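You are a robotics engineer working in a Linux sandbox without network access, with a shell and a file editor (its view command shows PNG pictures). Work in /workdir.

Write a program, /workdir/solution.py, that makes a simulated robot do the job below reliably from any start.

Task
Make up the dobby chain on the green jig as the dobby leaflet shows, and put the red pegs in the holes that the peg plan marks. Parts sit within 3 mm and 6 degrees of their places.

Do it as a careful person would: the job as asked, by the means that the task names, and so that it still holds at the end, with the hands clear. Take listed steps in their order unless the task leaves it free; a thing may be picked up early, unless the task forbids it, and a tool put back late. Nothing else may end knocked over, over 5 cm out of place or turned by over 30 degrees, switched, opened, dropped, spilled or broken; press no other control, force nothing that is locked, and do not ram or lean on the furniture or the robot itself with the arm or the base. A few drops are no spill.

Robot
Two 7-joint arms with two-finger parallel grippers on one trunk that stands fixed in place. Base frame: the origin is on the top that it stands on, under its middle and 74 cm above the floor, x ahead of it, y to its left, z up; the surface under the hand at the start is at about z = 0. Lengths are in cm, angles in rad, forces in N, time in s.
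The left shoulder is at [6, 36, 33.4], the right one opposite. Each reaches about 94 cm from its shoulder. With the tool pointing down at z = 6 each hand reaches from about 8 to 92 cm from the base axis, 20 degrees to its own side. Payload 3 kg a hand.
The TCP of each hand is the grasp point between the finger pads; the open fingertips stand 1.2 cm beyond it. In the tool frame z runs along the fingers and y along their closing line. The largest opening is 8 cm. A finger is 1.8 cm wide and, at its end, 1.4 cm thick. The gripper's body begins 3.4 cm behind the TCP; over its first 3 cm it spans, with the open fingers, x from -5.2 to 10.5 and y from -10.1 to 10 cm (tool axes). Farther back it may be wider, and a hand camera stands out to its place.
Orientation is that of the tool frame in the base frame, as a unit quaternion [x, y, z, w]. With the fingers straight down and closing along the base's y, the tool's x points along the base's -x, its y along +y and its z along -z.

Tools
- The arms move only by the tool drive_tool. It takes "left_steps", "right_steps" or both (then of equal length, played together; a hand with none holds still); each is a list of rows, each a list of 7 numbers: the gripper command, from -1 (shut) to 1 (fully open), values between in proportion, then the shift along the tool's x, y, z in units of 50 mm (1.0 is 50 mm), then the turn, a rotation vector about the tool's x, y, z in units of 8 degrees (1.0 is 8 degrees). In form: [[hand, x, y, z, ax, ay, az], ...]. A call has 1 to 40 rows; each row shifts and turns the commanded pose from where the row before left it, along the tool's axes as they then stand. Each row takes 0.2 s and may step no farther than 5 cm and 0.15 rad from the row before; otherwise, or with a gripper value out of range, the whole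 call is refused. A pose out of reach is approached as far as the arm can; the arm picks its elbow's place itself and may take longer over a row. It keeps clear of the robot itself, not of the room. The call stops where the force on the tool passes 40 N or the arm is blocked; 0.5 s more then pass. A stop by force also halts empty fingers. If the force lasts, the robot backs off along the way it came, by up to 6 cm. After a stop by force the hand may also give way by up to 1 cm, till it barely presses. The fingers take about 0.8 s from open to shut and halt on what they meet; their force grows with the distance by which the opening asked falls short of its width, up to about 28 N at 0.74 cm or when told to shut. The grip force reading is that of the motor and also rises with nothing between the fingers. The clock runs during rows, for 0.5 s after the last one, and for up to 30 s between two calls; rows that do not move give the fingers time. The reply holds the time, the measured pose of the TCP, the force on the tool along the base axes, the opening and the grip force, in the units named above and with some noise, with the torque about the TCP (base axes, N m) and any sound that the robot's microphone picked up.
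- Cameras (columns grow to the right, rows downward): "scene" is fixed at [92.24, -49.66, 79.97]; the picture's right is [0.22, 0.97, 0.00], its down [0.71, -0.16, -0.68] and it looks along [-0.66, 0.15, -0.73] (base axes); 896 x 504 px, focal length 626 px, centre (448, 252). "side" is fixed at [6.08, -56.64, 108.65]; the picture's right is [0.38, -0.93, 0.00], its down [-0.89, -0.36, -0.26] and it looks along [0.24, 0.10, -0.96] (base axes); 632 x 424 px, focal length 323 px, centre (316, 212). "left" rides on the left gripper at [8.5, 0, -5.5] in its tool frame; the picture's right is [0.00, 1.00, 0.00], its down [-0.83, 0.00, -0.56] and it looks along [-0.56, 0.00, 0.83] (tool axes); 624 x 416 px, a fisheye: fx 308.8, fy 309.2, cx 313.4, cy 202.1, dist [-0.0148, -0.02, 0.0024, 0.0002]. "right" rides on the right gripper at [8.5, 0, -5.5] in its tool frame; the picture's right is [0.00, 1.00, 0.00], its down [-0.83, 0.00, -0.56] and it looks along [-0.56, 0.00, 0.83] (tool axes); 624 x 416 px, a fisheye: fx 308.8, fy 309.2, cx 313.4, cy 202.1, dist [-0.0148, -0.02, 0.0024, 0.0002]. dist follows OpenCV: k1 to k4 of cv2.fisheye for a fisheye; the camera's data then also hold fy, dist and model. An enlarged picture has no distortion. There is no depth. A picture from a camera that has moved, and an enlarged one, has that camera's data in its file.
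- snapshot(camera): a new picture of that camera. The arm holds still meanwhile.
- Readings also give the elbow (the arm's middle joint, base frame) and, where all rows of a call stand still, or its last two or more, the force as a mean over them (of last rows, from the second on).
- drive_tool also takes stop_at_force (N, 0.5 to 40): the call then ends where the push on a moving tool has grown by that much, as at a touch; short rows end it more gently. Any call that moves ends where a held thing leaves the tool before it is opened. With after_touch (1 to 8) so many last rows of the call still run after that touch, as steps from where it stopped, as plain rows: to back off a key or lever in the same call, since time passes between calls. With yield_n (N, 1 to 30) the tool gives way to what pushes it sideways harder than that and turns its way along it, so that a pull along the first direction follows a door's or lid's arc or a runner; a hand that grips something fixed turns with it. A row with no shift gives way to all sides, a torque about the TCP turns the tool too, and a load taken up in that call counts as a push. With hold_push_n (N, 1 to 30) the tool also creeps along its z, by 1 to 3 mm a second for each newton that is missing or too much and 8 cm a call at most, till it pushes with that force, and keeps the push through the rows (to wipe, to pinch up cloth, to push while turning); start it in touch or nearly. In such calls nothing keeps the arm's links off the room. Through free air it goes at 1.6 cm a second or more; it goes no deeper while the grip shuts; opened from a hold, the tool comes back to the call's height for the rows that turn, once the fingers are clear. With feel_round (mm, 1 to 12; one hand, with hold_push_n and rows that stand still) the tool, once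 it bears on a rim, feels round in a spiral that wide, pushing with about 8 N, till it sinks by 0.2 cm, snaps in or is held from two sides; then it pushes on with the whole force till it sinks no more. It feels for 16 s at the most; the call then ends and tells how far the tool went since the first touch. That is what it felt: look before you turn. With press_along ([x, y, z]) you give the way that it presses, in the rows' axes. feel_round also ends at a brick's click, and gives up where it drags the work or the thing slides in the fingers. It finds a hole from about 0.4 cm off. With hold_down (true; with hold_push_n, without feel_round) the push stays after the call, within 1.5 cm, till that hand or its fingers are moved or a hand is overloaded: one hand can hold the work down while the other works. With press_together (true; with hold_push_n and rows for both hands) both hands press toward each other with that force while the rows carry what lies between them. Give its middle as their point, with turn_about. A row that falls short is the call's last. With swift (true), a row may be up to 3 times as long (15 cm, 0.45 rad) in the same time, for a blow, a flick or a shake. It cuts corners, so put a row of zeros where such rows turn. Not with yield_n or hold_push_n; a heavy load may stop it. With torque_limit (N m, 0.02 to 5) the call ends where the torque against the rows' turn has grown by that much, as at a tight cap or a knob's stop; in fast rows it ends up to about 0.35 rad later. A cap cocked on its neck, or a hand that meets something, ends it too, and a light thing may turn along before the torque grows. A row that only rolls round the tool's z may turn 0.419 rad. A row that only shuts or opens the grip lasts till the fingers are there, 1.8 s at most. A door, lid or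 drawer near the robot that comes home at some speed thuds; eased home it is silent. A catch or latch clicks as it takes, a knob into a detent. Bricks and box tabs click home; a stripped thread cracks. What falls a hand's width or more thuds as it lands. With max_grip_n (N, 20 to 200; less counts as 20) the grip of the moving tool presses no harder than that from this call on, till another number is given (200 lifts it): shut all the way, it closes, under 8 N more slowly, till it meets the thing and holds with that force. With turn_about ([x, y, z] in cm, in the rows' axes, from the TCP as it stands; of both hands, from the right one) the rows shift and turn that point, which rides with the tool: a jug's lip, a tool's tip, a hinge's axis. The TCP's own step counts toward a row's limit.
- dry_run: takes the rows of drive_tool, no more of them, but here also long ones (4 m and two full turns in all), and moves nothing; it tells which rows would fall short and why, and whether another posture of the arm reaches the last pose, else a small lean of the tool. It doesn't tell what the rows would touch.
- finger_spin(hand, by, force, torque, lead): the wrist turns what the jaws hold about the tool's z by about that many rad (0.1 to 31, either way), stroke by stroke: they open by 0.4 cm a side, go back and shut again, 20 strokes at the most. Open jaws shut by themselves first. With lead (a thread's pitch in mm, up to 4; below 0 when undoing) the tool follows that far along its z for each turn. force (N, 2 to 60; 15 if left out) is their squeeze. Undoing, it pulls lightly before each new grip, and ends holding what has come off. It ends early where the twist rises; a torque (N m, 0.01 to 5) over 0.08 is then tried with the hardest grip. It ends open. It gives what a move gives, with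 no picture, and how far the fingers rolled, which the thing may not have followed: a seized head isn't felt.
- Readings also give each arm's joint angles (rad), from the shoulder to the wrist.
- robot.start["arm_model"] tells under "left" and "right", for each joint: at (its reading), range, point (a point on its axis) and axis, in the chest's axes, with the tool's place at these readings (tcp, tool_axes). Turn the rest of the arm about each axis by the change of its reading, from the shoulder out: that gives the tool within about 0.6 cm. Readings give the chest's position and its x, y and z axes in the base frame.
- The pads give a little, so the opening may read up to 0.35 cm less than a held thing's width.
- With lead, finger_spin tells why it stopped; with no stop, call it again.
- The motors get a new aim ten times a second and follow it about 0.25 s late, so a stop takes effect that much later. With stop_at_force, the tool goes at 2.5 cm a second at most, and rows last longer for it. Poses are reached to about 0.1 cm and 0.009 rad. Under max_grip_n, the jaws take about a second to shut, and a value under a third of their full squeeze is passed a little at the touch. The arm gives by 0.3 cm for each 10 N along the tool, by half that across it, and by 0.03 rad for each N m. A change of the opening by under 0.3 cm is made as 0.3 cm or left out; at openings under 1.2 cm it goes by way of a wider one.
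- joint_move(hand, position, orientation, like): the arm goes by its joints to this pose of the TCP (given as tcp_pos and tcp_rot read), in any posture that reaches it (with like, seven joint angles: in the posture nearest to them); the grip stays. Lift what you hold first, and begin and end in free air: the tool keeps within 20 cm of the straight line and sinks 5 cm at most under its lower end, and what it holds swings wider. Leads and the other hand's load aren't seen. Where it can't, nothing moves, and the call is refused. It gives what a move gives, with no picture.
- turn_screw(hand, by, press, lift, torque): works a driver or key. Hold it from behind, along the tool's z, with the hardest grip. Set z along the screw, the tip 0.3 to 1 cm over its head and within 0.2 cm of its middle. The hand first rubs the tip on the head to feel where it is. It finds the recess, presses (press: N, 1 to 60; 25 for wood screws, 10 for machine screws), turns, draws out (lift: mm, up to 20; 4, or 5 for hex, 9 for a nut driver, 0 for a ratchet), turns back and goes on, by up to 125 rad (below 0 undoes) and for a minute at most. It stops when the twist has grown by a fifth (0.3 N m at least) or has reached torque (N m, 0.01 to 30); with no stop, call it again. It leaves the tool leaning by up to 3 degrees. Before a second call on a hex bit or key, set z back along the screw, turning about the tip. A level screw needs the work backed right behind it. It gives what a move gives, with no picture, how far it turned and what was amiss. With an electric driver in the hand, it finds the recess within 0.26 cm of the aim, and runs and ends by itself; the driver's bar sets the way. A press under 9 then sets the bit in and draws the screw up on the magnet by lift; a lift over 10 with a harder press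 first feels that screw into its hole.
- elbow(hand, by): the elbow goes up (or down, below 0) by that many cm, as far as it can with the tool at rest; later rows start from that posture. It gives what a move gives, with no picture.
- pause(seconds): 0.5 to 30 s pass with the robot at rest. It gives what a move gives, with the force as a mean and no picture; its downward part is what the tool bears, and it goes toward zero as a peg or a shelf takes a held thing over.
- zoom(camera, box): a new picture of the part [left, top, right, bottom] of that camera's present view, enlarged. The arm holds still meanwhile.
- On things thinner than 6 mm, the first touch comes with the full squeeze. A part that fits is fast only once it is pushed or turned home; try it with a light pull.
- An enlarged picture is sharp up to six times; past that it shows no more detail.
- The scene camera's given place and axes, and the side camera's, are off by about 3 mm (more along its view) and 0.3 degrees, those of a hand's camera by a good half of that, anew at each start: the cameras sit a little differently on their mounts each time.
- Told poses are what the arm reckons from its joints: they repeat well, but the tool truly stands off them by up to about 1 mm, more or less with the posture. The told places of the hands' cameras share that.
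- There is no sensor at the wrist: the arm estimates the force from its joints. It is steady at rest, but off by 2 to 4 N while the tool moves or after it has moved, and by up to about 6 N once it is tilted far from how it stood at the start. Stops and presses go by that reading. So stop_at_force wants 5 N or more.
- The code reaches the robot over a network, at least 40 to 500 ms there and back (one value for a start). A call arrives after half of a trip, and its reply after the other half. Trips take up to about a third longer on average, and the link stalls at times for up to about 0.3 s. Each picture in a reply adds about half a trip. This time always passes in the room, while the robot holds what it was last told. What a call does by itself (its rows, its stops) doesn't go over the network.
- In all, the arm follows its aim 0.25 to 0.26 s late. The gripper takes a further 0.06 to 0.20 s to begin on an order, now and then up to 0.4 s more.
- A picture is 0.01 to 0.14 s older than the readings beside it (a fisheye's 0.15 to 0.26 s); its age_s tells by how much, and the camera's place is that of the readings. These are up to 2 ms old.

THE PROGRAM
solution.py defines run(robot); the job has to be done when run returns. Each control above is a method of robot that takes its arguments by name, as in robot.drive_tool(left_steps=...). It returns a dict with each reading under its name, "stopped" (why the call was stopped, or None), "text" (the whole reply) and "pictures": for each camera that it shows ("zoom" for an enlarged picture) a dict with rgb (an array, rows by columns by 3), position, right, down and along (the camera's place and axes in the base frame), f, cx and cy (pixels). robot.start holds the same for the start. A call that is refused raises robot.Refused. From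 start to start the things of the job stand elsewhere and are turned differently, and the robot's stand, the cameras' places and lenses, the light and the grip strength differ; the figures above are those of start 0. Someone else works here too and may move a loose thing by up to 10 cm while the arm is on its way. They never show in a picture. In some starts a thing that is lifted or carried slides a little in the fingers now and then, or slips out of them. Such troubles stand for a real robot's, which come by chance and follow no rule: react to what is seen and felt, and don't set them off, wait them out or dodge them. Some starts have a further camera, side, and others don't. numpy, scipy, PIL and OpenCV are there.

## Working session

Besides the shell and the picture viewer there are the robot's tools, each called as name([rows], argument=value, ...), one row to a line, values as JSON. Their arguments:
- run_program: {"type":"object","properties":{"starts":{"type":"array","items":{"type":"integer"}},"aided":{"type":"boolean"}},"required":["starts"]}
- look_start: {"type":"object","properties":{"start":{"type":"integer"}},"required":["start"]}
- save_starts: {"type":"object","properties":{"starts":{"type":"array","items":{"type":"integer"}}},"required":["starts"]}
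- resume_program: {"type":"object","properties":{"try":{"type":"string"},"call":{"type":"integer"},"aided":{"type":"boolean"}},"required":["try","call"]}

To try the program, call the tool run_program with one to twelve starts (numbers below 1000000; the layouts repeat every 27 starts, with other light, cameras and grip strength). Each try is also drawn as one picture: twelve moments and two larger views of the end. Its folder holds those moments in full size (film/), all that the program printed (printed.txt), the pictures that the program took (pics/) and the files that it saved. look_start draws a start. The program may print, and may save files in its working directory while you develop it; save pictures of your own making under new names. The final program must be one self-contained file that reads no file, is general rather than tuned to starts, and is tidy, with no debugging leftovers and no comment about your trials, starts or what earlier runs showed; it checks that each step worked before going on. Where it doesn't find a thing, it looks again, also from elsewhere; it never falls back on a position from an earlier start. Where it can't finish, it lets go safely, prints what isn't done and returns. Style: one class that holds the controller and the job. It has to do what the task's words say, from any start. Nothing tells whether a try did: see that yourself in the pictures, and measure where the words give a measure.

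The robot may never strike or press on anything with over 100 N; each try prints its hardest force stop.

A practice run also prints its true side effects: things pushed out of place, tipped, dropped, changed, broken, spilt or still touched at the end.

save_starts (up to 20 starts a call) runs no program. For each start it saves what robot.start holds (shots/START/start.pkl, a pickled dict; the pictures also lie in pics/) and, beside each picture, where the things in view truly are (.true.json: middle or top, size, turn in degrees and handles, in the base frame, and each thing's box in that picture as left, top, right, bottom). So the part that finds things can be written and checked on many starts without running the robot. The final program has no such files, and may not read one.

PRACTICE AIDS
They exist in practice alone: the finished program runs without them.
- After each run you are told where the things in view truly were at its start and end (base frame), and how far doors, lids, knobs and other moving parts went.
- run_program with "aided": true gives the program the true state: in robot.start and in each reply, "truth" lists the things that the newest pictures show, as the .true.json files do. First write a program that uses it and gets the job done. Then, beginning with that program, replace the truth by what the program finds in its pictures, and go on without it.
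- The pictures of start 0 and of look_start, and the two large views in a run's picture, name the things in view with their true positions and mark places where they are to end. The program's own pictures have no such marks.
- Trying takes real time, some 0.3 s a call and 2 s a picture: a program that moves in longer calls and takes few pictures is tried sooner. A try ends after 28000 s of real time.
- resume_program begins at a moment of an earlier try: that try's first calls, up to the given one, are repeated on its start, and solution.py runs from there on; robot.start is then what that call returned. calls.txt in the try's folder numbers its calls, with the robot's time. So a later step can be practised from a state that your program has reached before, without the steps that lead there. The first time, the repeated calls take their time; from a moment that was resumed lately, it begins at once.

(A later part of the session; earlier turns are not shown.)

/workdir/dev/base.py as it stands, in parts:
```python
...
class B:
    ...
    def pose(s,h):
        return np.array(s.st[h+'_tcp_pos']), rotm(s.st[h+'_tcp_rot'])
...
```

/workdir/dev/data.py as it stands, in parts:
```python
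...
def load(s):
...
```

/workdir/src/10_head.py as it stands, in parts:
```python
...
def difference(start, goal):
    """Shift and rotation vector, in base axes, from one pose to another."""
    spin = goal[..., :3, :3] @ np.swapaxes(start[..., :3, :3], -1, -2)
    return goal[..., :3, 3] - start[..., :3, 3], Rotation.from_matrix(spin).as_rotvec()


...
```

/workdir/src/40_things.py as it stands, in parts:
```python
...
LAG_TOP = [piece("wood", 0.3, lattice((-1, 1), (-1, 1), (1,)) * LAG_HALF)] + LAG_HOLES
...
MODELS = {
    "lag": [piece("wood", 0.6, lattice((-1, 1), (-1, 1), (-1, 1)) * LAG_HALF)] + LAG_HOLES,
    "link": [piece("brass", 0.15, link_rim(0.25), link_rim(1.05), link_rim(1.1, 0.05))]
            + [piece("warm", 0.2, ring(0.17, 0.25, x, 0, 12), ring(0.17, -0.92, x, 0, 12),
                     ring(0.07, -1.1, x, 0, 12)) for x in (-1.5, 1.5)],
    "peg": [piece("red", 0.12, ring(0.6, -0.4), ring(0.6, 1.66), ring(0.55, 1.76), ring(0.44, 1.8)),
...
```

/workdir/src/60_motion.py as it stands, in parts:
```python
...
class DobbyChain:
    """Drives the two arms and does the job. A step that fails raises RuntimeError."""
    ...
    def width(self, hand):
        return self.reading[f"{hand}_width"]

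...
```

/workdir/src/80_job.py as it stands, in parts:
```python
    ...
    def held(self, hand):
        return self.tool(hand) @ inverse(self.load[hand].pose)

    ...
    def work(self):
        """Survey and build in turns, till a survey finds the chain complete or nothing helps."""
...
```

```bash
cd /workdir && cat dev/build.sh dev/sub.py dev/p1.py dev/p2.py dev/p3.py dev/data2.py dev/mock.py dev/m.py; ls runs | tail -30
```

```text
#!/bin/bash
cd /workdir; cat src/*.py "$@" > solution.py
def sub(p,*pairs):
    p='/workdir/src/'+p; s=open(p).read()
    for a,b in zip(pairs[::2],pairs[1::2]):
        assert a in s,(p,a)
        s=s.replace(a,b)
    open(p,'w').write(s)
# offline: surveyed layouts -> states (pickle)
exec(open('/workdir/dev/data2.py').read())
exec(''.join(open(f).read() for f in sorted(glob.glob('/workdir/src/[6-8]*.py'))))
F=pickle.load(open('/workdir/dev/fixed.pkl','rb'))
for s in [int(a) for a in sys.argv[1:]]:
    V,T=load(s); prep(V); t=time.time()
    c=DobbyChain(Record(start=V[0].reading)); c.jig=F[s]['jig']
    c.views_of=lambda *a:[v for v in V if v.tag in('survey','jig')]
    c.read_plan=lambda p:np.array([[1,1,0,0,1,0],[0,1,1,0,0,0],[0,0,1,1,0,1],[1,0,0,1,0,0]])
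    def insp(p):
        m=match(facing(c.views_of(),p.pose,c.obstacles(but=[p])[1:]),p.kind,p.pose,(.5,.5,.5,12,12,12),(1,.5,.3),c.obstacles(but=[p])[1:]); p.pose=settled(p.kind,m.pose if m.quality>0 and s==15 else p.pose,c.supports())
    c.inspect=insp
    c.survey()
    for p in c.parts: p.pose=settled(p.kind,p.pose,[b for b in c.supports() if not np.allclose(b.pose,p.pose)])
    print(s,[sum(p.kind==k for p in c.parts) for k in KINDS],sum(not p.certain for p in c.parts),len(c.tall),len(c.low),round(time.time()-t,1))
    pickle.dump({k:getattr(c,k) for k in('jig','tall','low','parts','places','reading')},open(f'/workdir/dev/state{s}.pkl','wb'))
print({k:len(g) for k,g in GRASPS.items()})
exec(open('/workdir/dev/data.py').read())
exec(''.join(open(f).read() for f in sorted(glob.glob('/workdir/src/[6-8]*.py'))))
def state(s):
    d=pickle.load(open(f'/workdir/dev/state{s}.pkl','rb')); c=DobbyChain(Record(start=d['reading'])); vars(c).update(d); return c
def desc(k,g): return f"{g.width}/{np.degrees(np.arccos(-g.pose[2,2])):.0f}"
if __name__=='__main__':
  for s in [int(a) for a in sys.argv[1:]]:
    c=state(s); txt=f'{s}:'; t0=time.time()
    for kind in KINDS:
        while c.open_places(kind):
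            t=time.time()
            try: part,st=c.next_pick(kind)
            except RuntimeError as e:
                txt+=f"\n  FAIL {e} {[(p.pose[:3,3],p.pose[2,:3]) for p in c.parts if p.kind==kind and not p.place]} t{time.time()-t:.0f}"
                for p in c.parts:
                    if p.kind==kind and not p.place: p.place=c.open_places(kind)[0]; p.pose=p.place.pose
                break
            hand,g=st.hand,st.grasp; chain=f"{hand[0]}{desc(kind,g)}"; c.active=hand
            while True:
                step=next(filter(None,(c.way_on(hand,kind,g,n) for n in WAYS)))
                if hasattr(step,'place'): break
                if hasattr(step,'pose'): chain+=f'>rest{step.pose[:3,3]}'; step.place=None; break
                hand,g=OTHER[hand],step.grasp; g.penalty=0; chain+=f">{hand[0]}{desc(kind,g)}"
            if st.price>2.5 or time.time()-t>8: txt+=f"\n  {kind} {part.pose[:3,3]} up{part.pose[2,2]:.1f} {chain} tilt{np.degrees(np.arccos(-st.tool[2,2])):.0f} gap{st.gap:.2f}/{step.gap:.2f} price{st.price:.1f} strain{st.strain:.1f} t{time.time()-t:.0f}"
            part.place=step.place; part.pose=(step.place or step).pose
    print(txt,'\n  total',round(time.time()-t0),flush=True)
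exec(open('/workdir/dev/p2.py').read().split("if __name__")[0])
s,x,y=int(sys.argv[1]),float(sys.argv[2]),float(sys.argv[3])
c=state(s); part=min(c.parts,key=lambda p:np.hypot(*p.pose[:2,3]-(x,y))); kind=part.kind
for p in c.parts:
    if KINDS.index(p.kind)<KINDS.index(kind): p.place=c.open_places(p.kind)[0]; p.pose=p.place.pose
c.parts=[p for p in c.parts if p.kind!=kind or p is part]
print(part.pose[:3].round(2).tolist())
boxes=c.obstacles(but=[part]); O=[o for g in GRASPS[kind] for r in (0,-7,7,-13,13) for o in tool_options(kind,g,part.pose[None],boxes,0,r)]
print(len(O),'options')
for h in HANDS:
    ik=[o for o in O if len(postures_for(h,o.tool))]; best=[]
    for o in ik:
        q=postures_for(h,o.tool); best.append(c.room(h,q,PALM_BALLS,close=True).max())
    ok=[o for o,b in zip(ik,best) if b>0]; S=[o for o in ok if c.stance(h,kind,o,boxes)]
    print(h,'ik',len(ik),'room',len(ok),max(best,default=None),'stance',len(S),sorted({(desc(kind,o.grasp),*[int(bool(c.way_on(h,kind,o.grasp,n))) for n in WAYS]) for o in S[:25]}))
if len(sys.argv)>4:
  h=sys.argv[4]
  for o in O:
    q=postures_for(h,o.tool)
    if not len(q): continue
    r=c.room(h,q,PALM_BALLS,close=True)
    if r.max()<-0.3: continue
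    b=q[r.argmax()]; txt=f"{desc(kind,o.grasp)} z{o.tool[:3,2]} x{o.tool[:3,0]} {r.max():.1f} {b} |"
    for dz in (2,3.8,6,8,10):
        b=follow(h,b,shift(z=dz)@o.tool)[0]
        if np.isnan(b[0]): txt+=' nan'; break
        txt+=f" {c.room(h,[b],PALM_BALLS,close=True)[0]:.1f}/{c.room(h,[b],laden(kind,o.grasp))[0]:.1f}"
    print(txt)
exec(open('/workdir/dev/data.py').read())
def prep(V,calib=True):
    cast={}
    for h in HANDS:
        W=[table_hue(v.rgb) for v in V if v.hand==h and v.tag=='survey']
        if W: cast[h]=np.median(W,0)
    for v in V:
        v.maps=colour_maps(v.rgb,cast.get(v.hand,cast['right'])); v.smooth=cv2.GaussianBlur(v.rgb.astype(np.float32),(0,0),0.7)
        v.blocks=hand_blocks(v.tool,v.reading[v.hand+'_width'])
        v.balls=np.vstack([whole_arm(OTHER[v.hand],np.array(v.reading[OTHER[v.hand]+'_joint angles'])),whole_arm(v.hand,np.array(v.reading[v.hand+'_joint angles']))[:24]])
    err={}
    for h in HANDS:
        W=[]
        for v in V:
            if v.hand==h and v.fisheye is not None:
                I=inverse(v.tool); W.append(Record(**{**vars(v),'origin':carry(I,[v.origin])[0],'axes':v.axes@v.tool[:3,:3],'blocks':[],'balls':[]}))
        if W:
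            f=fit(W,np.eye(4),PADS,(.3,.3,.3,0,0,0),(0.6,0.25,0.12)); err[h]=(f.pose[:3,3],f.quality,len(W))
            if calib:
                for v in V:
                    if v.hand==h: v.origin=v.origin-v.tool[:3,:3]@f.pose[:3,3]
    return err
def draw(v,pose,model,im=None,col=(0,255,255),sc=1,boxes=()):
    if im is None: im=cv2.resize(v.rgb,None,fx=sc,fy=sc,interpolation=cv2.INTER_CUBIC)
    P,N,O=outline(v,pose,model,boxes)
    for a,b in (project(v,P)+.5)*sc-.5: cv2.circle(im,(int(round(a*8)),int(round(b*8))),8,col,-1,cv2.LINE_AA,3)
    return im
import sys,pickle,time,numpy as np
sys.path.insert(0,'.')
import solution as S
from scipy.spatial.transform import Rotation
class Mock:
    class Refused(Exception): pass
    def __init__(s,n):
        s.start=pickle.load(open(f'shots/{n}/start.pkl','rb')); s.q={h:np.array(s.start[h+'_joint angles']) for h in S.HANDS}; s.n=0
    def rd(s):
        r={'stopped':None,'time':s.n}
        for h in S.HANDS:
            T=S.link_frames(h,s.q[h])[0,8]
            r[h+'_tcp_pos']=T[:3,3];r[h+'_tcp_rot']=Rotation.from_matrix(T[:3,:3]).as_quat();r[h+'_joint angles']=s.q[h];r[h+'_width']=8
        return r
    def joint_move(s,hand,position,orientation,like): s.q[hand]=np.array(like); s.n+=1; return s.rd()
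    def pause(s,seconds): return s.rd()
    def drive_tool(s,**k):
        for h in S.HANDS:
            for r in k.get(h+'_steps',[]):
                D=S.shift(*np.array(r[1:4])*5); D[:3,:3]=Rotation.from_rotvec(np.array(r[4:])*8,degrees=True).as_matrix()
                s.q[h]=S.follow(h,s.q[h],S.link_frames(h,s.q[h])[0,8]@D)[0]
        return s.rd()
    def snapshot(s,camera):
        r=s.rd(); r['pictures']={camera:s.start['pictures']['scene'],'zoom':s.start['pictures']['scene']}; return r
    def zoom(s,camera,box): return s.snapshot(camera)
if __name__=='__main__':
    for n in sys.argv[1:]:
        t=time.time(); S.run(Mock(int(n))); print(time.time()-t)
import cv2, numpy as np, sys, glob
# usage: m.py out cols rot scale files...
out,cols,rot,sc=sys.argv[1],int(sys.argv[2]),int(sys.argv[3]),float(sys.argv[4])
a=[cv2.imread(f) for f in sys.argv[5:]]
if rot: a=[cv2.rotate(x,cv2.ROTATE_180) for x in a]
a=[cv2.resize(x,None,fx=sc,fy=sc,interpolation=cv2.INTER_AREA if sc<1 else cv2.INTER_CUBIC) for x in a]
h=max(x.shape[0] for x in a); w=max(x.shape[1] for x in a)
rows=-(-len(a)//cols)
M=np.zeros((rows*h,cols*w,3),np.uint8)
for i,x in enumerate(a):
    cv2.putText(x,'/'.join(sys.argv[5+i].split('/')[-3::2])[:-4],(3,12),0,0.4,(0,255,255),1)
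    M[i//cols*h:i//cols*h+x.shape[0],i%cols*w:i%cols*w+x.shape[1]]=x
cv2.imwrite(out,M)
002_start1
004_start1
005_start1
006_start11
007_start11
008_start1
009_start1
010_start11
011_start0
011_start1
012_start0
012_start1
013_start0
013_start1
013_start11
013_start13
013_start15
013_start16
013_start17
013_start21
013_start22
013_start4
013_start6
013_start9
014_start13
```

View /workdir/start0/pics/000_scene.png

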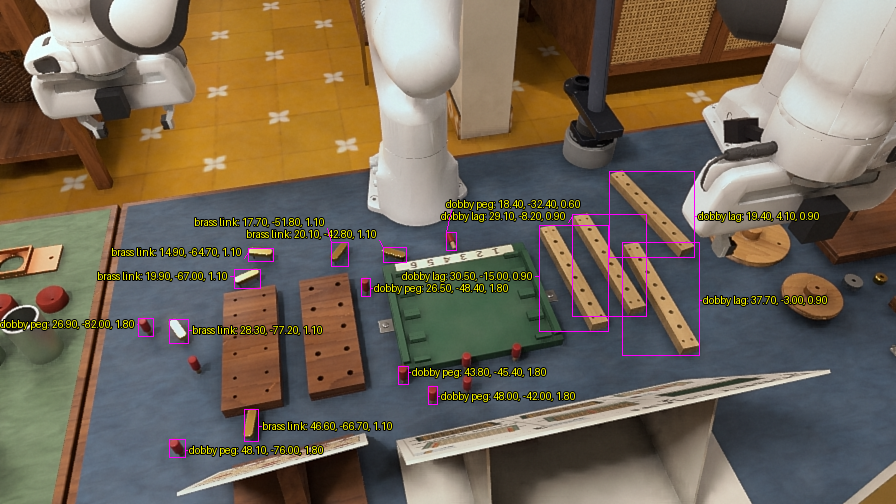

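```bash
cd /workdir && ls runs/014_start13 runs/014_start13/pics | head -40; head -20 runs/014_start13/calls.txt | cut -c1-220; cat dev/data.py; cat runs/014_start13/pics/$(ls runs/014_start13/pics | grep json | tail -1) | head -c 900; df -h . | tail -1
```

```text
runs/014_start13:
calls.txt
film
film.png
pics
printed.txt
solution.py

runs/014_start13/pics:
000_left.json
000_left.png
000_right.json
000_right.png
000_scene.json
000_scene.png
000_side.json
000_side.png
1 1.6 s drive_tool
2 4.5 s joint_move
3 7.5 s joint_move
4 10.6 s joint_move
5 12.4 s drive_tool
6 15.7 s drive_tool
7 17.1 s drive_tool
8 24.2 s drive_tool
9 25.8 s drive_tool
10 27.3 s drive_tool
11 28.9 s drive_tool
12 35.6 s drive_tool
13 37.2 s drive_tool
14 38.7 s drive_tool
15 40.3 s drive_tool
16 46.4 s drive_tool
17 48.1 s drive_tool
18 49.3 s drive_tool
19 50.9 s drive_tool
20 57.0 s drive_tool
import sys,pickle,time,glob,os
exec(''.join(open(f).read() for f in sorted(glob.glob('/workdir/src/[1-5]*.py'))))
np.set_printoptions(precision=2,suppress=True,linewidth=170)
def load(s):
    f=sorted(glob.glob(f'/workdir/runs/01[3-5]_start{s}/log.pkl'))[-1]
    L=pickle.load(open(f,'rb')); V=[]; truth={}
    for l in L:
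        p=dict(l['pic']); p['rgb']=cv2.imdecode(p['rgb'],1); v=make_view(p); v.tag=l['tag']; v.hand=l['hand']; r=l['reading']; v.reading=r
        v.tool=shift(*r[v.hand+'_tcp_pos']); v.tool[:3,:3]=Rotation.from_quat(r[v.hand+'_tcp_rot']).as_matrix()
        V.append(v)
        for t in r.get('truth',[]): truth[(t['name'],tuple(t['centre']))]=t
    return V,list(truth.values())
STARTS=sorted({int(f.split('start')[1].split('/')[0]) for f in glob.glob('/workdir/runs/01[3-5]_start*/log.pkl')})
def save(name,ims,cols,sc=1):
    h=max(x.shape[0] for x in ims); w=max(x.shape[1] for x in ims); rows=-(-len(ims)//cols)
    M=np.zeros((rows*h,cols*w,3),np.uint8)
    for i,x in enumerate(ims):
        if x.ndim==2: x=np.dstack([x]*3)
        M[i//cols*h:i//cols*h+x.shape[0],i%cols*w:i%cols*w+x.shape[1]]=x
    if sc!=1: M=cv2.resize(M,None,fx=sc,fy=sc,interpolation=cv2.INTER_AREA if sc<1 else cv2.INTER_CUBIC)
    cv2.imwrite(name,M[...,::-1])
{"position": [-0.12, -13.13, 113.77], "right": [0.4535, -0.8912, 0.0], "down": [-0.8764, -0.446, -0.1819], "along": [0.1621, 0.0825, -0.9833], "f": 458.2, "cx": 316.0, "cy": 212.0, "age_s": 0.093}/dev/vda        252G  1.9G   80G   3% /
```

```bash
cd /workdir && cat > dev/dbg.py <<'EOF'


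# ================================================================ development add-on
import pickle, time, traceback
np.set_printoptions(precision=2, suppress=True, linewidth=200)
DBG = Record(n=0, out=None, views=None, truth={}, me=None, shots=0, deep=0, stops=[])


def log(*a):
    print(f"[{DBG.n}]", *a, file=DBG.out, flush=True)


def brief(pose):
    return f"{pose[:3, 3]} z{pose[:3, 2]} yaw{np.degrees(np.arctan2(pose[1, 0], pose[0, 0])):.1f}"


_call = DobbyChain.call
def call(self, control, **arguments):
    DBG.n += 1
    r = _call(self, control, **arguments)
    hand = arguments.get("hand") or arguments.get("camera") or ("left" if "left_steps" in arguments else "right")
    if control in ("drive_tool", "joint_move"):
        extra = {k: v for k, v in arguments.items() if k in ("stop_at_force", "feel_round")}
        log("   ", control[:5], hand, len(arguments.get(hand + "_steps", [])), extra or "", np.array(r[hand + "_tcp_pos"]), "w", r[hand + "_width"],
            "F", np.array(r[hand + "_contact_force"]), "t", r["time"], r["stopped"] or "", r["text"][:400] if "feel_round" in extra else "")
        if r["stopped"] and "stop_at_force" not in extra:
            DBG.stops.append((DBG.n, r["stopped"][:50]))
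    if control in ("zoom", "snapshot"):
        DBG.truth = r.get("truth", [])
    return r
DobbyChain.call = call

_develop = DobbyChain.develop
def develop(self, hand, view, tool):
    view = _develop(self, hand, view, tool)
    view.n = DBG.n
    d = {k: v for k, v in vars(view).items() if k not in ("maps", "smooth", "rgb")}
    d.update(hand=hand, tool=tool, cast=self.cast[hand], truth=DBG.truth, width=self.width(hand), error=self.camera_error[hand], load=self.load[hand],
             jpg=cv2.imencode(".jpg", view.rgb[..., ::-1], [cv2.IMWRITE_JPEG_QUALITY, 96, cv2.IMWRITE_JPEG_SAMPLING_FACTOR, cv2.IMWRITE_JPEG_SAMPLING_FACTOR_444])[1])
    pickle.dump(("view", d), DBG.views); DBG.views.flush()
    return view
DobbyChain.develop = develop

NAMES = {"lag": "dobby lag", "link": "brass link", "peg": "dobby peg"}
def versus(kind, pose):
    near = [t for t in DBG.truth if t["name"] == NAMES[kind] and np.linalg.norm(np.array(t["centre"]) - pose[:3, 3]) < 2]
    t = min(near, key=lambda t: np.linalg.norm(np.array(t["centre"]) - pose[:3, 3]), default=None)
    return "" if t is None else f"| err {pose[:3, 3] - t['centre']} tyaw {t.get('yaw')} ttilt {t.get('tilt')}"

_fit = fit
def fit(views, pose, model, freedom, reaches, boxes=(), axes=np.eye(3)):
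    r = _fit(views, pose, model, freedom, reaches, boxes, axes)
    if not DBG.deep:
        name = next((k for k, m in MODELS.items() if m is model), "top" if model is LAG_TOP else "pads")
        way, spin = difference(pose, r.pose)
        log("  fit", name, f"q{r.quality:.2f} n{r.count} moved", way, np.degrees(spin), versus(name, r.pose) if name in NAMES else "")
        pickle.dump(("fit", dict(n=DBG.n, views=[getattr(v, "n", -1) for v in views], name=name, pose=pose, freedom=freedom, reaches=reaches, boxes=boxes, axes=axes, result=r.pose)), DBG.views)
    return r

def wrap(name, before=None, after=None, deep=False):
    inner = getattr(DobbyChain, name)
    def outer(self, *a, **k):
        log(name, before(self, *a) if before else "")
        t = time.process_time(); DBG.deep += deep
        try:
            r = inner(self, *a, **k)
        except RuntimeError as e:
            log("!!", name, e); raise
        finally:
            DBG.deep -= deep
        if after:
            log(name, f"done {time.process_time() - t:.1f}s", after(self, r, *a))
        return r
    setattr(DobbyChain, name, outer)

def keep(self):
    pickle.dump(("state", dict(n=DBG.n, **{k: getattr(self, k) for k in ("jig", "tall", "low", "parts", "places", "load", "active", "cast", "camera_error")},
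                               reading={k: v for k, v in self.reading.items() if k != "pictures"})), DBG.views); DBG.views.flush()
    return ""

def listing(self, *a):
    keep(self)
    return "".join(f"\n      {p.kind} {brief(p.pose)} {'SEATED' if p.place else ''}" for p in self.parts)

def plan(st):
    return f"{st.hand} w{st.grasp.width} pitch{np.degrees(np.arccos(np.clip(-st.grasp.pose[2, 2], -1, 1))):.0f} gap{st.gap:.2f} tool {brief(st.tool)}"

wrap("calibrate", lambda s, h: h, lambda s, r, h: f"{s.cast[h]} {s.camera_error[h]}")
wrap("locate_jig", None, lambda s, r: brief(r))
wrap("read_plan", None, lambda s, r, p: r.astype(int).tolist())
wrap("survey", None, listing, deep=True)
wrap("inspect", lambda s, p: f"{p.kind} {brief(p.pose)}", lambda s, r, p: f"{brief(p.pose)} {versus(p.kind, p.pose)}")
wrap("next_pick", lambda s, k: k + keep(s), lambda s, r, k: brief(r[0].pose) + " " + plan(r[1]))
wrap("pick")
wrap("gauge", None, lambda s, r, h, *a: f"tool in part {brief(s.load[h].pose)}")
wrap("hand_over", lambda s, *a: keep(s))
wrap("insert", lambda s, h, st: f"{st.place.pose[:3, 3]} {plan(st)}" + keep(s), lambda s, r, *a: r)
wrap("sight", None, lambda s, r, h, p: f"target-place {(r - p.pose)[:3, 3]} held-target {(s.held(h) - r)[:3, 3]}")
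wrap("set_down", lambda s, h, st: st and plan(st))


def run(robot):
    DBG.out, DBG.views = open("dbg.txt", "w"), open("views.pkl", "wb")
    me = DobbyChain(robot)
    try:
        me.work()
    except Exception:
        print(traceback.format_exc()[-900:])
    print("calls", DBG.n, "time", me.reading["time"], "cpu", round(time.process_time()), "stops", DBG.stops[:5])
    DBG.out.close(); DBG.views.close()
EOF
dev/build.sh dev/dbg.py; python3 -c "import solution"
```

```text
(no output)
```

run_program(starts=[16,22], aided=true)

```text
start 16: the program ran to its end; ended at 1347 s after 748 calls; force stops 5, the hardest at 40 N; side effects: none; picture: runs/015_start16/film.png
truly, at the start (base frame, cm): dobby lag middle [23.4, -17.2, 0.9], turned 22.0 degrees; dobby lag middle [32.9, -7.4, 0.9], turned 3.0 degrees; dobby lag middle [30.6, -2.3, 0.9], turned -1.0 degrees; dobby lag middle [39.3, 3.0, 0.9], turned 6.0 degrees; brass link middle [13.2, -63.7, 1.1], turned -27.0 degrees; brass link middle [27.3, -71.9, 1.1], turned 86.0 degrees; brass link middle [31.7, -77.4, 1.1], turned 159.0 degrees; brass link middle [37.6, -81.5, 1.1], turned 41.0 degrees; brass link middle [48.6, -77.3, 1.1], turned -115.0 degrees; brass link middle [4.3, -60.0, 1.1], turned 104.0 degrees; dobby peg middle [12.6, -72.6, 1.8], turned -48.0 degrees; dobby peg middle [4.7, -53.7, 1.8], turned 26.0 degrees; dobby peg middle [37.7, -47.9, 1.8], turned -164.0 degrees; dobby peg middle [46.6, -37.8, 1.8], turned 51.0 degrees; dobby peg middle [49.0, -42.9, 1.8], turned -159.0 degrees; dobby peg middle [18.7, -49.0, 1.8], turned 93.0 degrees
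truly, at the end (base frame, cm): dobby lag middle [31.3, -33.0, 2.7], turned 90.0 degrees; dobby lag middle [35.7, -33.0, 2.7], turned -90.0 degrees; dobby lag middle [26.9, -33.0, 2.7], turned -90.0 degrees; dobby lag middle [40.1, -33.0, 2.7], turned 90.0 degrees; brass link middle [37.9, -42.6, 3.4], turned 91.0 degrees; brass link middle [37.9, -23.4, 3.4], turned -89.0 degrees; brass link middle [29.1, -23.4, 3.4], turned -89.0 degrees; brass link middle [33.5, -23.4, 3.4], turned 90.0 degrees; brass link middle [33.5, -42.6, 3.4], turned -90.0 degrees; brass link middle [29.1, -42.6, 3.4], turned -89.0 degrees; dobby peg middle [12.6, -72.6, 1.8], turned -48.0 degrees; dobby peg middle [31.3, -28.8, 4.0], turned 146.0 degrees; dobby peg middle [37.7, -47.9, 1.8], turned -164.0 degrees; dobby peg middle [46.6, -37.8, 1.8], turned 51.0 degrees; dobby peg middle [49.0, -42.9, 1.8], turned -159.0 degrees; dobby peg middle [40.1, -34.4, 4.0], turned 138.0 degrees
Setback: no loose link is to be seen.
Setback: the link can't be made out in the right hand.
Setback: joint_move was refused: it found no way there; nothing moved.
Setback: the left hand was stopped on its way.
Setback: the left arm did not get where it was sent.
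Setback: the left hand was stopped on its way.
Setback: the left arm did not get where it was sent.
Setback: the left hand was stopped on its way.
Setback: the left arm did not get where it was sent.
Setback: the left hand was stopped on its way.
Setback: the left hand was stopped on its way.
Setback: the left arm did not get where it was sent.
The arms could not be parked: the left arm did not get where it was sent.
Not done, still to be placed: 8 peg(s)
calls 748 time 1346.6 cpu 228 stops [(162, 'stopped in row 4 (left hand): it sank and bears ag'), (195, 'stopped in row 4 (left hand): it sank and bears ag'), (232, 'stopped in row 4 (right hand): it sank and bears a'), (265, 'stopped in row 4 (right hand): it sank and bears a'), (298, 'stopped in row 4 (right hand): it sank and bears a')]

start 22: the program ran to its end; ended at 1949 s after 1142 calls; force stops 0; side effects: none; picture: runs/015_start22/film.png
truly, at the start (base frame, cm): dobby lag middle [14.2, 17.9, 0.9], turned 49.0 degrees; dobby lag middle [40.2, 29.4, 0.9], turned 10.0 degrees; dobby lag middle [27.4, 37.6, 0.9], turned 0.0 degrees; dobby lag middle [35.5, 44.3, 0.9], turned -2.0 degrees; brass link middle [9.7, -0.7, 1.1], turned -33.0 degrees; brass link middle [11.8, -10.8, 1.1], turned -31.0 degrees; brass link middle [45.1, -32.5, 1.1], turned 11.0 degrees; brass link middle [28.9, -37.9, 1.1], turned -129.0 degrees; brass link middle [16.8, -7.2, 1.1], turned -10.0 degrees; brass link middle [46.2, -22.5, 1.1], turned 138.0 degrees; dobby peg middle [27.9, -8.3, 1.8], turned -116.0 degrees; dobby peg middle [14.0, 3.1, 1.8], turned -176.0 degrees; dobby peg middle [14.2, -0.1, 1.8], turned 31.0 degrees; dobby peg middle [47.4, -0.2, 1.8], turned 135.0 degrees; dobby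 peg middle [50.3, -3.6, 1.8], turned 16.0 degrees; dobby peg middle [19.4, -31.5, 1.8], turned 131.0 degrees
truly, at the end (base frame, cm): dobby lag middle [40.1, 7.0, 2.7], turned 90.0 degrees; dobby lag middle [35.7, 7.0, 2.7], turned -90.0 degrees; dobby lag middle [31.3, 7.0, 2.7], turned 90.0 degrees; dobby lag middle [26.9, 7.0, 2.7], turned -90.0 degrees; brass link middle [37.9, -2.6, 3.4], turned -91.0 degrees; brass link middle [33.4, 16.6, 3.4], turned 90.0 degrees; brass link middle [29.1, 16.6, 3.4], turned -89.0 degrees; brass link middle [29.1, -2.6, 3.4], turned -89.0 degrees; brass link middle [37.8, 16.6, 3.4], turned 90.0 degrees; brass link middle [33.5, -2.5, 3.4], turned 90.0 degrees; dobby peg middle [35.6, 0.1, 4.0], turned -117.0 degrees; dobby peg middle [31.2, 11.3, 4.0], turned 168.0 degrees; dobby peg middle [26.9, 11.2, 4.0], turned 175.0 degrees; dobby peg middle [26.9, 2.8, 4.0], turned 119.0 degrees; dobby peg middle [31.3, 8.5, 4.0], turned -29.0 degrees; dobby peg middle [40.0, 5.7, 4.0], turned -139.0 degrees
Setback: a link does not sit in its place.
Setback: a link does not sit in its place.
Setback: the left hand was stopped on its way.
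Setback: the peg can't be made out in the left hand.
Setback: the peg can't be made out in the left hand.
Setback: the peg can't be made out in the left hand.
The chain is made up and pegged.
calls 1142 time 1948.9 cpu 274 stops [(205, 'stopped in row 4 (right hand): it sank and bears a'), (358, 'stopped in row 4 (left hand): it sank and bears ag'), (391, 'stopped in row 4 (left hand): it sank and bears ag'), (426, 'stopped in row 4 (left hand): it sank and bears ag'), (463, 'stopped in row 4 (right hand): it sank and bears a')]
```

```bash
cd /workdir; ls runs/015_start16; sed -n 1,215p runs/015_start16/dbg.txt | grep -v "joint" | cut -c1-230
```

```text
calls.txt
dbg.txt
film
film.png
pics
printed.txt
solution.py
views.pkl
[1]     drive left 3  [51.24 -9.49 41.95] w 8.0 F [ 0.2 -1.6  0.2] t 1.3  
[1] calibrate left
[11]   fit pads q0.42 n243 moved [ 0.07  0.18 -0.15] [0. 0. 0.] 
[11] calibrate done 0.3s [-0.2  -0.18] [ 0.07  0.18 -0.15]
[11] calibrate right
[23]   fit pads q0.47 n243 moved [0.08 0.17 0.08] [0. 0. 0.] 
[23] calibrate done 0.4s [-0.18 -0.15] [0.08 0.17 0.08]
[23] locate_jig 
[32]   fit jig q0.58 n313 moved [ 0.2  -0.05  0.  ] [ 0.   0.  -0.1] 
[32] locate_jig done 0.5s [ 33.55 -33.05   0.  ] z[0. 0. 1.] yaw-0.1
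[32] survey 
[60] read_plan 
[63] read_plan done 0.1s [[1, 1, 0, 0, 1, 0], [0, 1, 1, 0, 0, 0], [0, 0, 1, 1, 0, 1], [1, 0, 0, 1, 0, 0]]
[63] inspect link [ 53.75 -68.12   0.8 ] z[-1.   -0.04  0.  ] yaw-87.8
[75] inspect done 0.7s [ 53.75 -68.12   0.8 ] z[-1.   -0.04  0.  ] yaw-87.8 
[75] survey done 19.0s 
      lag [39.36  3.05  0.89] z[0. 0. 1.] yaw6.0 
      lag [ 23.44 -17.26   0.9 ] z[0. 0. 1.] yaw21.8 
      lag [30.64 -2.35  0.91] z[0. 0. 1.] yaw-0.7 
      lag [32.94 -7.45  0.91] z[0. 0. 1.] yaw2.7 
      link [ 27.29 -72.01   1.26] z[0. 0. 1.] yaw-4.5 
      link [ 48.6  -77.38   1.24] z[0. 0. 1.] yaw154.3 
      link [ 13.2  -63.76   1.3 ] z[0. 0. 1.] yaw63.1 
      link [ 31.72 -77.5    1.3 ] z[0. 0. 1.] yaw69.2 
      link [ 37.64 -81.61   1.26] z[0. 0. 1.] yaw131.1 
      peg [ 37.69 -48.01   1.85] z[0. 0. 1.] yaw0.0 
      peg [ 46.85 -53.77   1.89] z[0. 0. 1.] yaw0.0 
      peg [  4.73 -53.77   1.9 ] z[0. 0. 1.] yaw0.0 
      peg [ 43.52 -74.24   1.93] z[0. 0. 1.] yaw0.0 
      peg [ 12.65 -72.73   1.96] z[0. 0. 1.] yaw0.0 
      peg [ 46.62 -37.86   1.84] z[0. 0. 1.] yaw0.0 
      peg [ 22.44 -80.26   1.95] z[0. 0. 1.] yaw0.0 
      peg [ 19.23 -41.02   1.81] z[0. 0. 1.] yaw0.0 
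      peg [ 49.   -42.98   1.86] z[0. 0. 1.] yaw0.0 
      peg [ 18.7  -49.09   1.85] z[0. 0. 1.] yaw0.0 
[75] next_pick lag
[75] next_pick done 1.9s [39.36  3.05  0.89] z[0. 0. 1.] yaw6.0 right w2.6 pitch0 gap1.00 tool [39.36  3.05  2.19] z[ 0.  0. -1.] yaw-174.0
[75] pick 
[80]   fit lag q0.76 n164 moved [-0.02  0.09  0.  ] [ 0.   0.  -0.1] | err [ 0.03  0.13 -0.01] tyaw 6.0 ttilt 0
[81]     drive right 1  [39.34  3.02 11.48] w 3.94 F [ 0.4 -0.1  0.2] t 126.9  
[82]     drive right 3  [39.29  3.11  5.99] w 3.94 F [-0.3  0.9 -0.5] t 128.3  
[83]     drive right 10 {'stop_at_force': 8} [39.35  3.13  2.22] w 3.94 F [ 0.8 -1.7  0. ] t 131.0  
[84]     drive right 1  [39.35  3.12  2.23] w 2.54 F [ 0.9 -1.5  0.1] t 132.4  
[85]     drive right 3  [39.34  3.17  5.88] w 2.54 F [-0.1 -0.4 -0.3] t 133.8  
[86]     drive right 4  [39.3   3.06 11.54] w 2.54 F [ 0.2  0.1 -1.1] t 135.4  
[86] gauge 
[88]   fit lag q0.72 n111 moved [-0.07  0.02  0.15] [-0.02  0.18 -0.  ] | err [0.02 0.11 0.11] tyaw 6.0 ttilt 0
[88] gauge done 0.1s tool in part [ 0.08 -0.05  1.2 ] z[ 0. -0. -1.] yaw179.7
[88] insert [ 40.15 -33.06   2.7 ] right w2.6 pitch0 gap1.00 tool [ 40.19 -32.98   3.9 ] z[ 0.  0. -1.] yaw-90.4
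[90] sight 
[92] gauge 
[92]   fit lag q0.68 n117 moved [-0.02 -0.01 -0.02] [ 0.14 -0.    0.  ] | err [ 0.   -0.03  0.14] tyaw 90.0 ttilt 0
[92] gauge done 0.0s tool in part [ 0.09 -0.07  1.22] z[ 0. -0. -1.] yaw179.7
[92]   fit jig q0.65 n117 moved [-0.17  0.12  0.  ] [ 0.    0.   -0.04] 
[92] sight done 0.1s target-place [-0.17  0.12 -0.  ] held-target [ 0.13 -0.19  7.44]
[93]     drive right 2  [ 40.07 -32.87   7.71] w 2.54 F [-0.9 -0.1 -1.4] t 145.3  
[94]     drive right 5 {'stop_at_force': 10} [ 39.99 -32.83   5.26] w 2.54 F [ 0.8 -0.8 -0.8] t 147.1  
[94] sight 
[96] gauge 
[96]   fit lag q0.73 n114 moved [ 0.05  0.01 -0.  ] [-0.03  0.    0.  ] | err [-0.02  0.08  0.06] tyaw 90.0 ttilt 0
[96] gauge done 0.1s tool in part [ 0.08 -0.02  1.22] z[ 0. -0. -1.] yaw179.7
[96]   fit jig q0.58 n84 moved [-0.25  0.05  0.  ] [0.   0.   0.04] 
[96] sight done 0.1s target-place [-0.25  0.05 -0.  ] held-target [0.08 0.09 1.36]
[97]     drive right 3 {'stop_at_force': 8} [ 39.9  -32.92   4.92] w 2.54 F [ 0.8  0.  -1. ] t 150.2  
[98]     drive right 7 {'stop_at_force': 8} [ 40.1  -32.82   4.04] w 2.54 F [ 3.9 -0.1  0.1] t 152.3 stopped in row 7 (right hand): the force on the tool changed by as much as was asked; the commanded pose now lies on the row's li
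[99]     drive right 1  [ 39.97 -32.9    4.04] w 2.94 F [1.1 0.  0.9] t 153.8  
[100]     drive right 3  [ 40.02 -32.8    7.86] w 2.94 F [-0.6 -1.2 -0.7] t 155.2  
[101]     drive right 3  [ 40.19 -33.02  11.4 ] w 2.94 F [ 0.2 -0.4 -0.4] t 156.5  
[102]     drive right 1  [ 40.21 -33.05  11.37] w 8.0 F [ 0.3 -0.2 -0.3] t 158.1  
[104]   fit lag q0.80 n163 moved [0.18 0.06 0.1 ] [ 0.    0.   -0.05] | err [-0.02  0.05  0.1 ] tyaw 90.0 ttilt 0
[104] insert done 0.3s True
[104] next_pick lag
[104] next_pick done 2.2s [30.64 -2.35  0.91] z[0. 0. 1.] yaw-0.7 left w2.6 pitch0 gap0.99 tool [30.64 -2.35  2.21] z[ 0.  0. -1.] yaw179.3
[104] pick 
[110]   fit lag q0.67 n164 moved [0.01 0.04 0.  ] [ 0.    0.   -0.24] | err [ 0.05 -0.    0.01] tyaw -1.0 ttilt 0
[111]     drive left 1  [30.63 -2.35 11.47] w 3.84 F [-0.4 -1.4  0.1] t 176.2  
[112]     drive left 3  [30.64 -2.29  6.  ] w 3.84 F [ 0.1 -1.6  0.1] t 177.6  
[113]     drive left 10 {'stop_at_force': 8} [30.63 -2.33  2.24] w 3.84 F [ 0.6 -1.4  1.1] t 180.3  
[114]     drive left 1  [30.63 -2.32  2.22] w 2.54 F [ 0.7 -1.6  1.1] t 181.8  
[115]     drive left 3  [30.69 -2.22  5.98] w 2.54 F [-0.2 -0.5 -0.1] t 183.2  
[116]     drive left 4  [30.6  -2.37 11.57] w 2.54 F [ 0.4 -1.1  0.6] t 184.8  
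[116] gauge 
[118]   fit lag q0.62 n116 moved [-0.04  0.02  0.1 ] [0.   0.19 0.  ] | err [-0.02  0.05  0.12] tyaw -1.0 ttilt 0
[118] gauge done 0.1s tool in part [ 0.02 -0.03  1.22] z[ 0.  0. -1.] yaw-179.6
[118] insert [ 26.95 -33.04   2.7 ] left w2.6 pitch0 gap1.00 tool [ 26.92 -33.06   3.92] z[ 0. -0. -1.] yaw90.3
[120] sight 
[122] gauge 
[122]   fit lag q0.63 n117 moved [-0.08  0.03 -0.  ] [-0.14 -0.    0.  ] | err [0.02 0.1  0.09] tyaw -90.0 ttilt 0
[122] gauge done 0.0s tool in part [0.05 0.05 1.22] z[ 0.  0. -1.] yaw-179.6
[122]   fit jig q0.61 n37 moved [-0.12  0.03  0.  ] [ 0.    0.   -0.07] 
[122] sight done 0.1s target-place [-0.12  0.03 -0.  ] held-target [0.09 0.   7.49]
[123]     drive left 2  [ 26.79 -33.02   7.65] w 2.54 F [ 0.2 -1.4  0.3] t 193.8  
[124]     drive left 5 {'stop_at_force': 10} [ 26.88 -33.13   5.26] w 2.54 F [ 0.3 -0.9 -0.1] t 195.6  
[124] sight 
[126] gauge 
[126]   fit lag q0.68 n115 moved [ 0.    0.03 -0.01] [ 0.1  0.  -0. ] | err [-0.04  0.05  0.05] tyaw -90.0 ttilt 0
[126] gauge done 0.1s tool in part [0.08 0.04 1.23] z[ 0.  0. -1.] yaw-179.6
[126]   fit jig q0.43 n33 moved [-0.11  0.04  0.  ] [ 0.    0.   -0.06] 
[126] sight done 0.1s target-place [-0.11  0.05  0.  ] held-target [ 0.02 -0.05  1.35]
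[127]     drive left 3 {'stop_at_force': 8} [ 26.92 -33.04   4.95] w 2.54 F [ 1.2 -0.4 -0.1] t 198.7  
[128]     drive left 7 {'stop_at_force': 8} [ 26.9  -33.05   4.01] w 2.54 F [ 0.7 -1.3  1.5] t 201.1 stopped in row 7 (left hand): the force on the tool changed by as much as was asked; the commanded pose now lies on the row's lin
[129]     drive left 1  [ 26.82 -33.02   3.99] w 2.94 F [-0.4 -0.5  0.9] t 202.6  
[130]     drive left 3  [ 26.88 -33.04   7.76] w 2.94 F [-0.7 -1.3  0.3] t 203.9  
[131]     drive left 3  [ 26.92 -33.12  11.47] w 2.94 F [-0.6 -0.8 -0.1] t 205.3  
[132]     drive left 1  [ 26.91 -33.1   11.46] w 8.0 F [-0.1 -1.5  0.2] t 206.6  
[134]   fit lag q0.69 n163 moved [0.01 0.04 0.08] [ 0.    0.   -0.05] | err [-0.05  0.05  0.08] tyaw -90.0 ttilt 0
[134] insert done 0.4s True
[134] next_pick lag
[134] next_pick done 0.8s [ 23.44 -17.26   0.9 ] z[0. 0. 1.] yaw21.8 left w2.6 pitch15 gap0.60 tool [ 23.51 -17.23   2.39] z[-0.24 -0.1  -0.97] yaw21.8
[134] pick 
[138]   fit lag q0.64 n117 moved [-0.09  0.18  0.  ] [ 0.    0.   -0.29] | err [-0.06  0.12 -0.  ] tyaw 22.0 ttilt 0
[139]     drive left 1  [ 23.51 -17.2   11.7 ] w 3.5 F [-0.5 -0.7  0.9] t 216.9  
[140]     drive left 3  [ 23.38 -17.04   6.12] w 3.5 F [-0.8 -2.   0.7] t 218.5  
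[141]     drive left 10 {'stop_at_force': 8} [ 23.48 -17.07   2.46] w 3.5 F [-0.2 -1.6  1.3] t 221.2  
[142]     drive left 1  [ 23.47 -17.05   2.44] w 2.54 F [ 0.1 -1.9  1.2] t 222.3  
[143]     drive left 3  [ 23.4  -16.99   6.22] w 2.54 F [ 0.4 -1.5  0.4] t 223.7  
[144]     drive left 4  [ 23.41 -17.23  11.59] w 2.54 F [-0.3 -1.6  0.2] t 225.4  
[144] gauge 
[146]   fit lag q0.55 n80 moved [0.   0.04 0.14] [ 0.02 -0.05  0.  ] | err [0.02 0.06 0.09] tyaw 22.0 ttilt 0
[146] gauge done 0.1s tool in part [ 0.11 -0.05  1.4 ] z[-0.26  0.   -0.96] yaw0.1
[146] insert [ 31.35 -33.05   2.7 ] left w2.6 pitch15 gap0.28 tool [ 31.4  -32.94   4.1 ] z[-0.   -0.26 -0.96] yaw90.0
[148] sight 
[150] gauge 
[150]   fit lag q0.58 n80 moved [ 0.01  0.03 -0.03] [-0.02 -0.    0.  ] | err [-0.02  0.06  0.06] tyaw 90.0 ttilt 0
[150] gauge done 0.0s tool in part [ 0.07 -0.04  1.43] z[-0.26  0.   -0.97] yaw0.1
[150]   fit jig q0.61 n70 moved [-0.18 -0.05  0.  ] [ 0.    0.   -0.12] 
[150] sight done 0.1s target-place [-0.18 -0.04  0.  ] held-target [0.21 0.05 7.46]
[151]     drive left 2  [ 31.19 -33.01   7.99] w 2.54 F [ 0.3 -0.4  0.4] t 234.0  
[152]     drive left 6 {'stop_at_force': 10} [ 31.18 -32.97   5.47] w 2.54 F [ 0.9 -0.1  0.8] t 236.0  
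[152] sight 
[154] gauge 
[154]   fit lag q0.62 n78 moved [ 0.02 -0.02  0.03] [ 0.01 -0.   -0.  ] | err [0.04 0.04 0.07] tyaw 89.0 ttilt 0
[154] gauge done 0.0s tool in part [ 0.1  -0.03  1.41] z[-0.26  0.   -0.96] yaw0.1
[154]   fit jig q0.51 n30 moved [-0.27 -0.11  0.  ] [ 0.    0.   -0.03] 
[154] sight done 0.1s target-place [-0.27 -0.11  0.  ] held-target [0.07 0.09 1.37]
[155]     drive left 3 {'stop_at_force': 8} [ 31.09 -33.03   5.01] w 2.54 F [ 0.3 -0.9  0.4] t 239.0  
[156]     drive left 7 {'stop_at_force': 8} [ 31.18 -33.     4.71] w 2.54 F [0.8 0.7 1.3] t 240.7 stopped in row 5 (left hand): the force on the tool changed by as much as was asked; the commanded pose now lies on the row's line, 
[157]     drive left 2 {'stop_at_force': 10} [ 31.09 -33.09   5.55] w 2.54 F [-0.3 -1.1  0. ] t 241.9  
[157] sight 
[159] gauge 
[159]   fit lag q0.61 n77 moved [-0.01  0.03 -0.04] [-0.37  0.    0.  ] | err [-0.02  0.05  0.06] tyaw 90.0 ttilt 1
[159] gauge done 0.0s tool in part [ 0.06 -0.03  1.44] z[-0.26  0.   -0.97] yaw0.1
[159]   fit jig q0.50 n30 moved [-0.23 -0.06  0.  ] [ 0.    0.   -0.04] 
[159] sight done 0.1s target-place [-0.23 -0.06 -0.  ] held-target [-0.13 -0.04  1.36]
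[160]     drive left 3 {'stop_at_force': 8} [ 31.14 -33.08   5.07] w 2.54 F [-0.7 -0.8  0.8] t 244.9  
[161]     drive left 7 {'stop_at_force': 8} [ 31.24 -32.99   4.51] w 2.54 F [-0.9  2.9  2.5] t 246.9 stopped in row 6 (left hand): the force on the tool changed by as much as was asked; the commanded pose now lies on the row's lin
[162]     drive left 4 {'feel_round': 4} [ 31.37 -32.92   4.16] w 2.54 F [-1.8  0.1  1.8] t 254.0 stopped in row 4 (left hand): it sank and bears again, or is held from two sides; the commanded pose is now the measured one time: 2
left_tcp_pos: [31.37, -32.92, 4.16]
left_tcp_rot: [0.7, 0.704, -0.086, 0.084]
left_contact_force: [-1.8, 0.1, 1.8]
left_mean force: [-1.29, 0.04, 8.16]
left_wrist_torque: [-0.1, -0.17, 0.05]
left_width: 2.54
left_grasp_force: 28.4
left_elbow: [18.91, 9.2, 46.9]
right_tcp_pos: [9.11, -79.27, 36.92]
right_tcp_rot: [-0.00
[163]     drive left 1  [ 31.37 -32.92   4.15] w 2.94 F [-1.3 -1.   0.9] t 255.8  
[164]     drive left 3  [ 31.42 -32.88   8.  ] w 2.94 F [-0.7 -1.4  1.3] t 257.2  
[165]     drive left 3  [ 31.34 -32.96  11.61] w 2.94 F [ 0.5 -0.3  0.7] t 258.6  
[166]     drive left 1  [ 31.35 -32.96  11.58] w 7.98 F [0.4 0.3 0.3] t 260.1  
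[168]   fit lag q0.66 n119 moved [0.2  0.13 0.06] [ 0.    0.   -0.13] | err [0.01 0.02 0.06] tyaw 90.0 ttilt 0
[168] insert done 0.4s True
[168] next_pick lag
[168] next_pick done 0.4s [32.94 -7.45  0.91] z[0. 0. 1.] yaw2.7 left w2.6 pitch0 gap1.00 tool [32.94 -7.45  2.21] z[ 0.  0. -1.] yaw-177.3
[168] pick 
[171]   fit lag q0.66 n164 moved [0.03 0.08 0.  ] [ 0.    0.   -0.26] | err [0.07 0.03 0.01] tyaw 3.0 ttilt 0
[172]     drive left 1  [33.02 -7.44 11.56] w 3.87 F [ 0.5 -1.7 -0.1] t 268.2  
```

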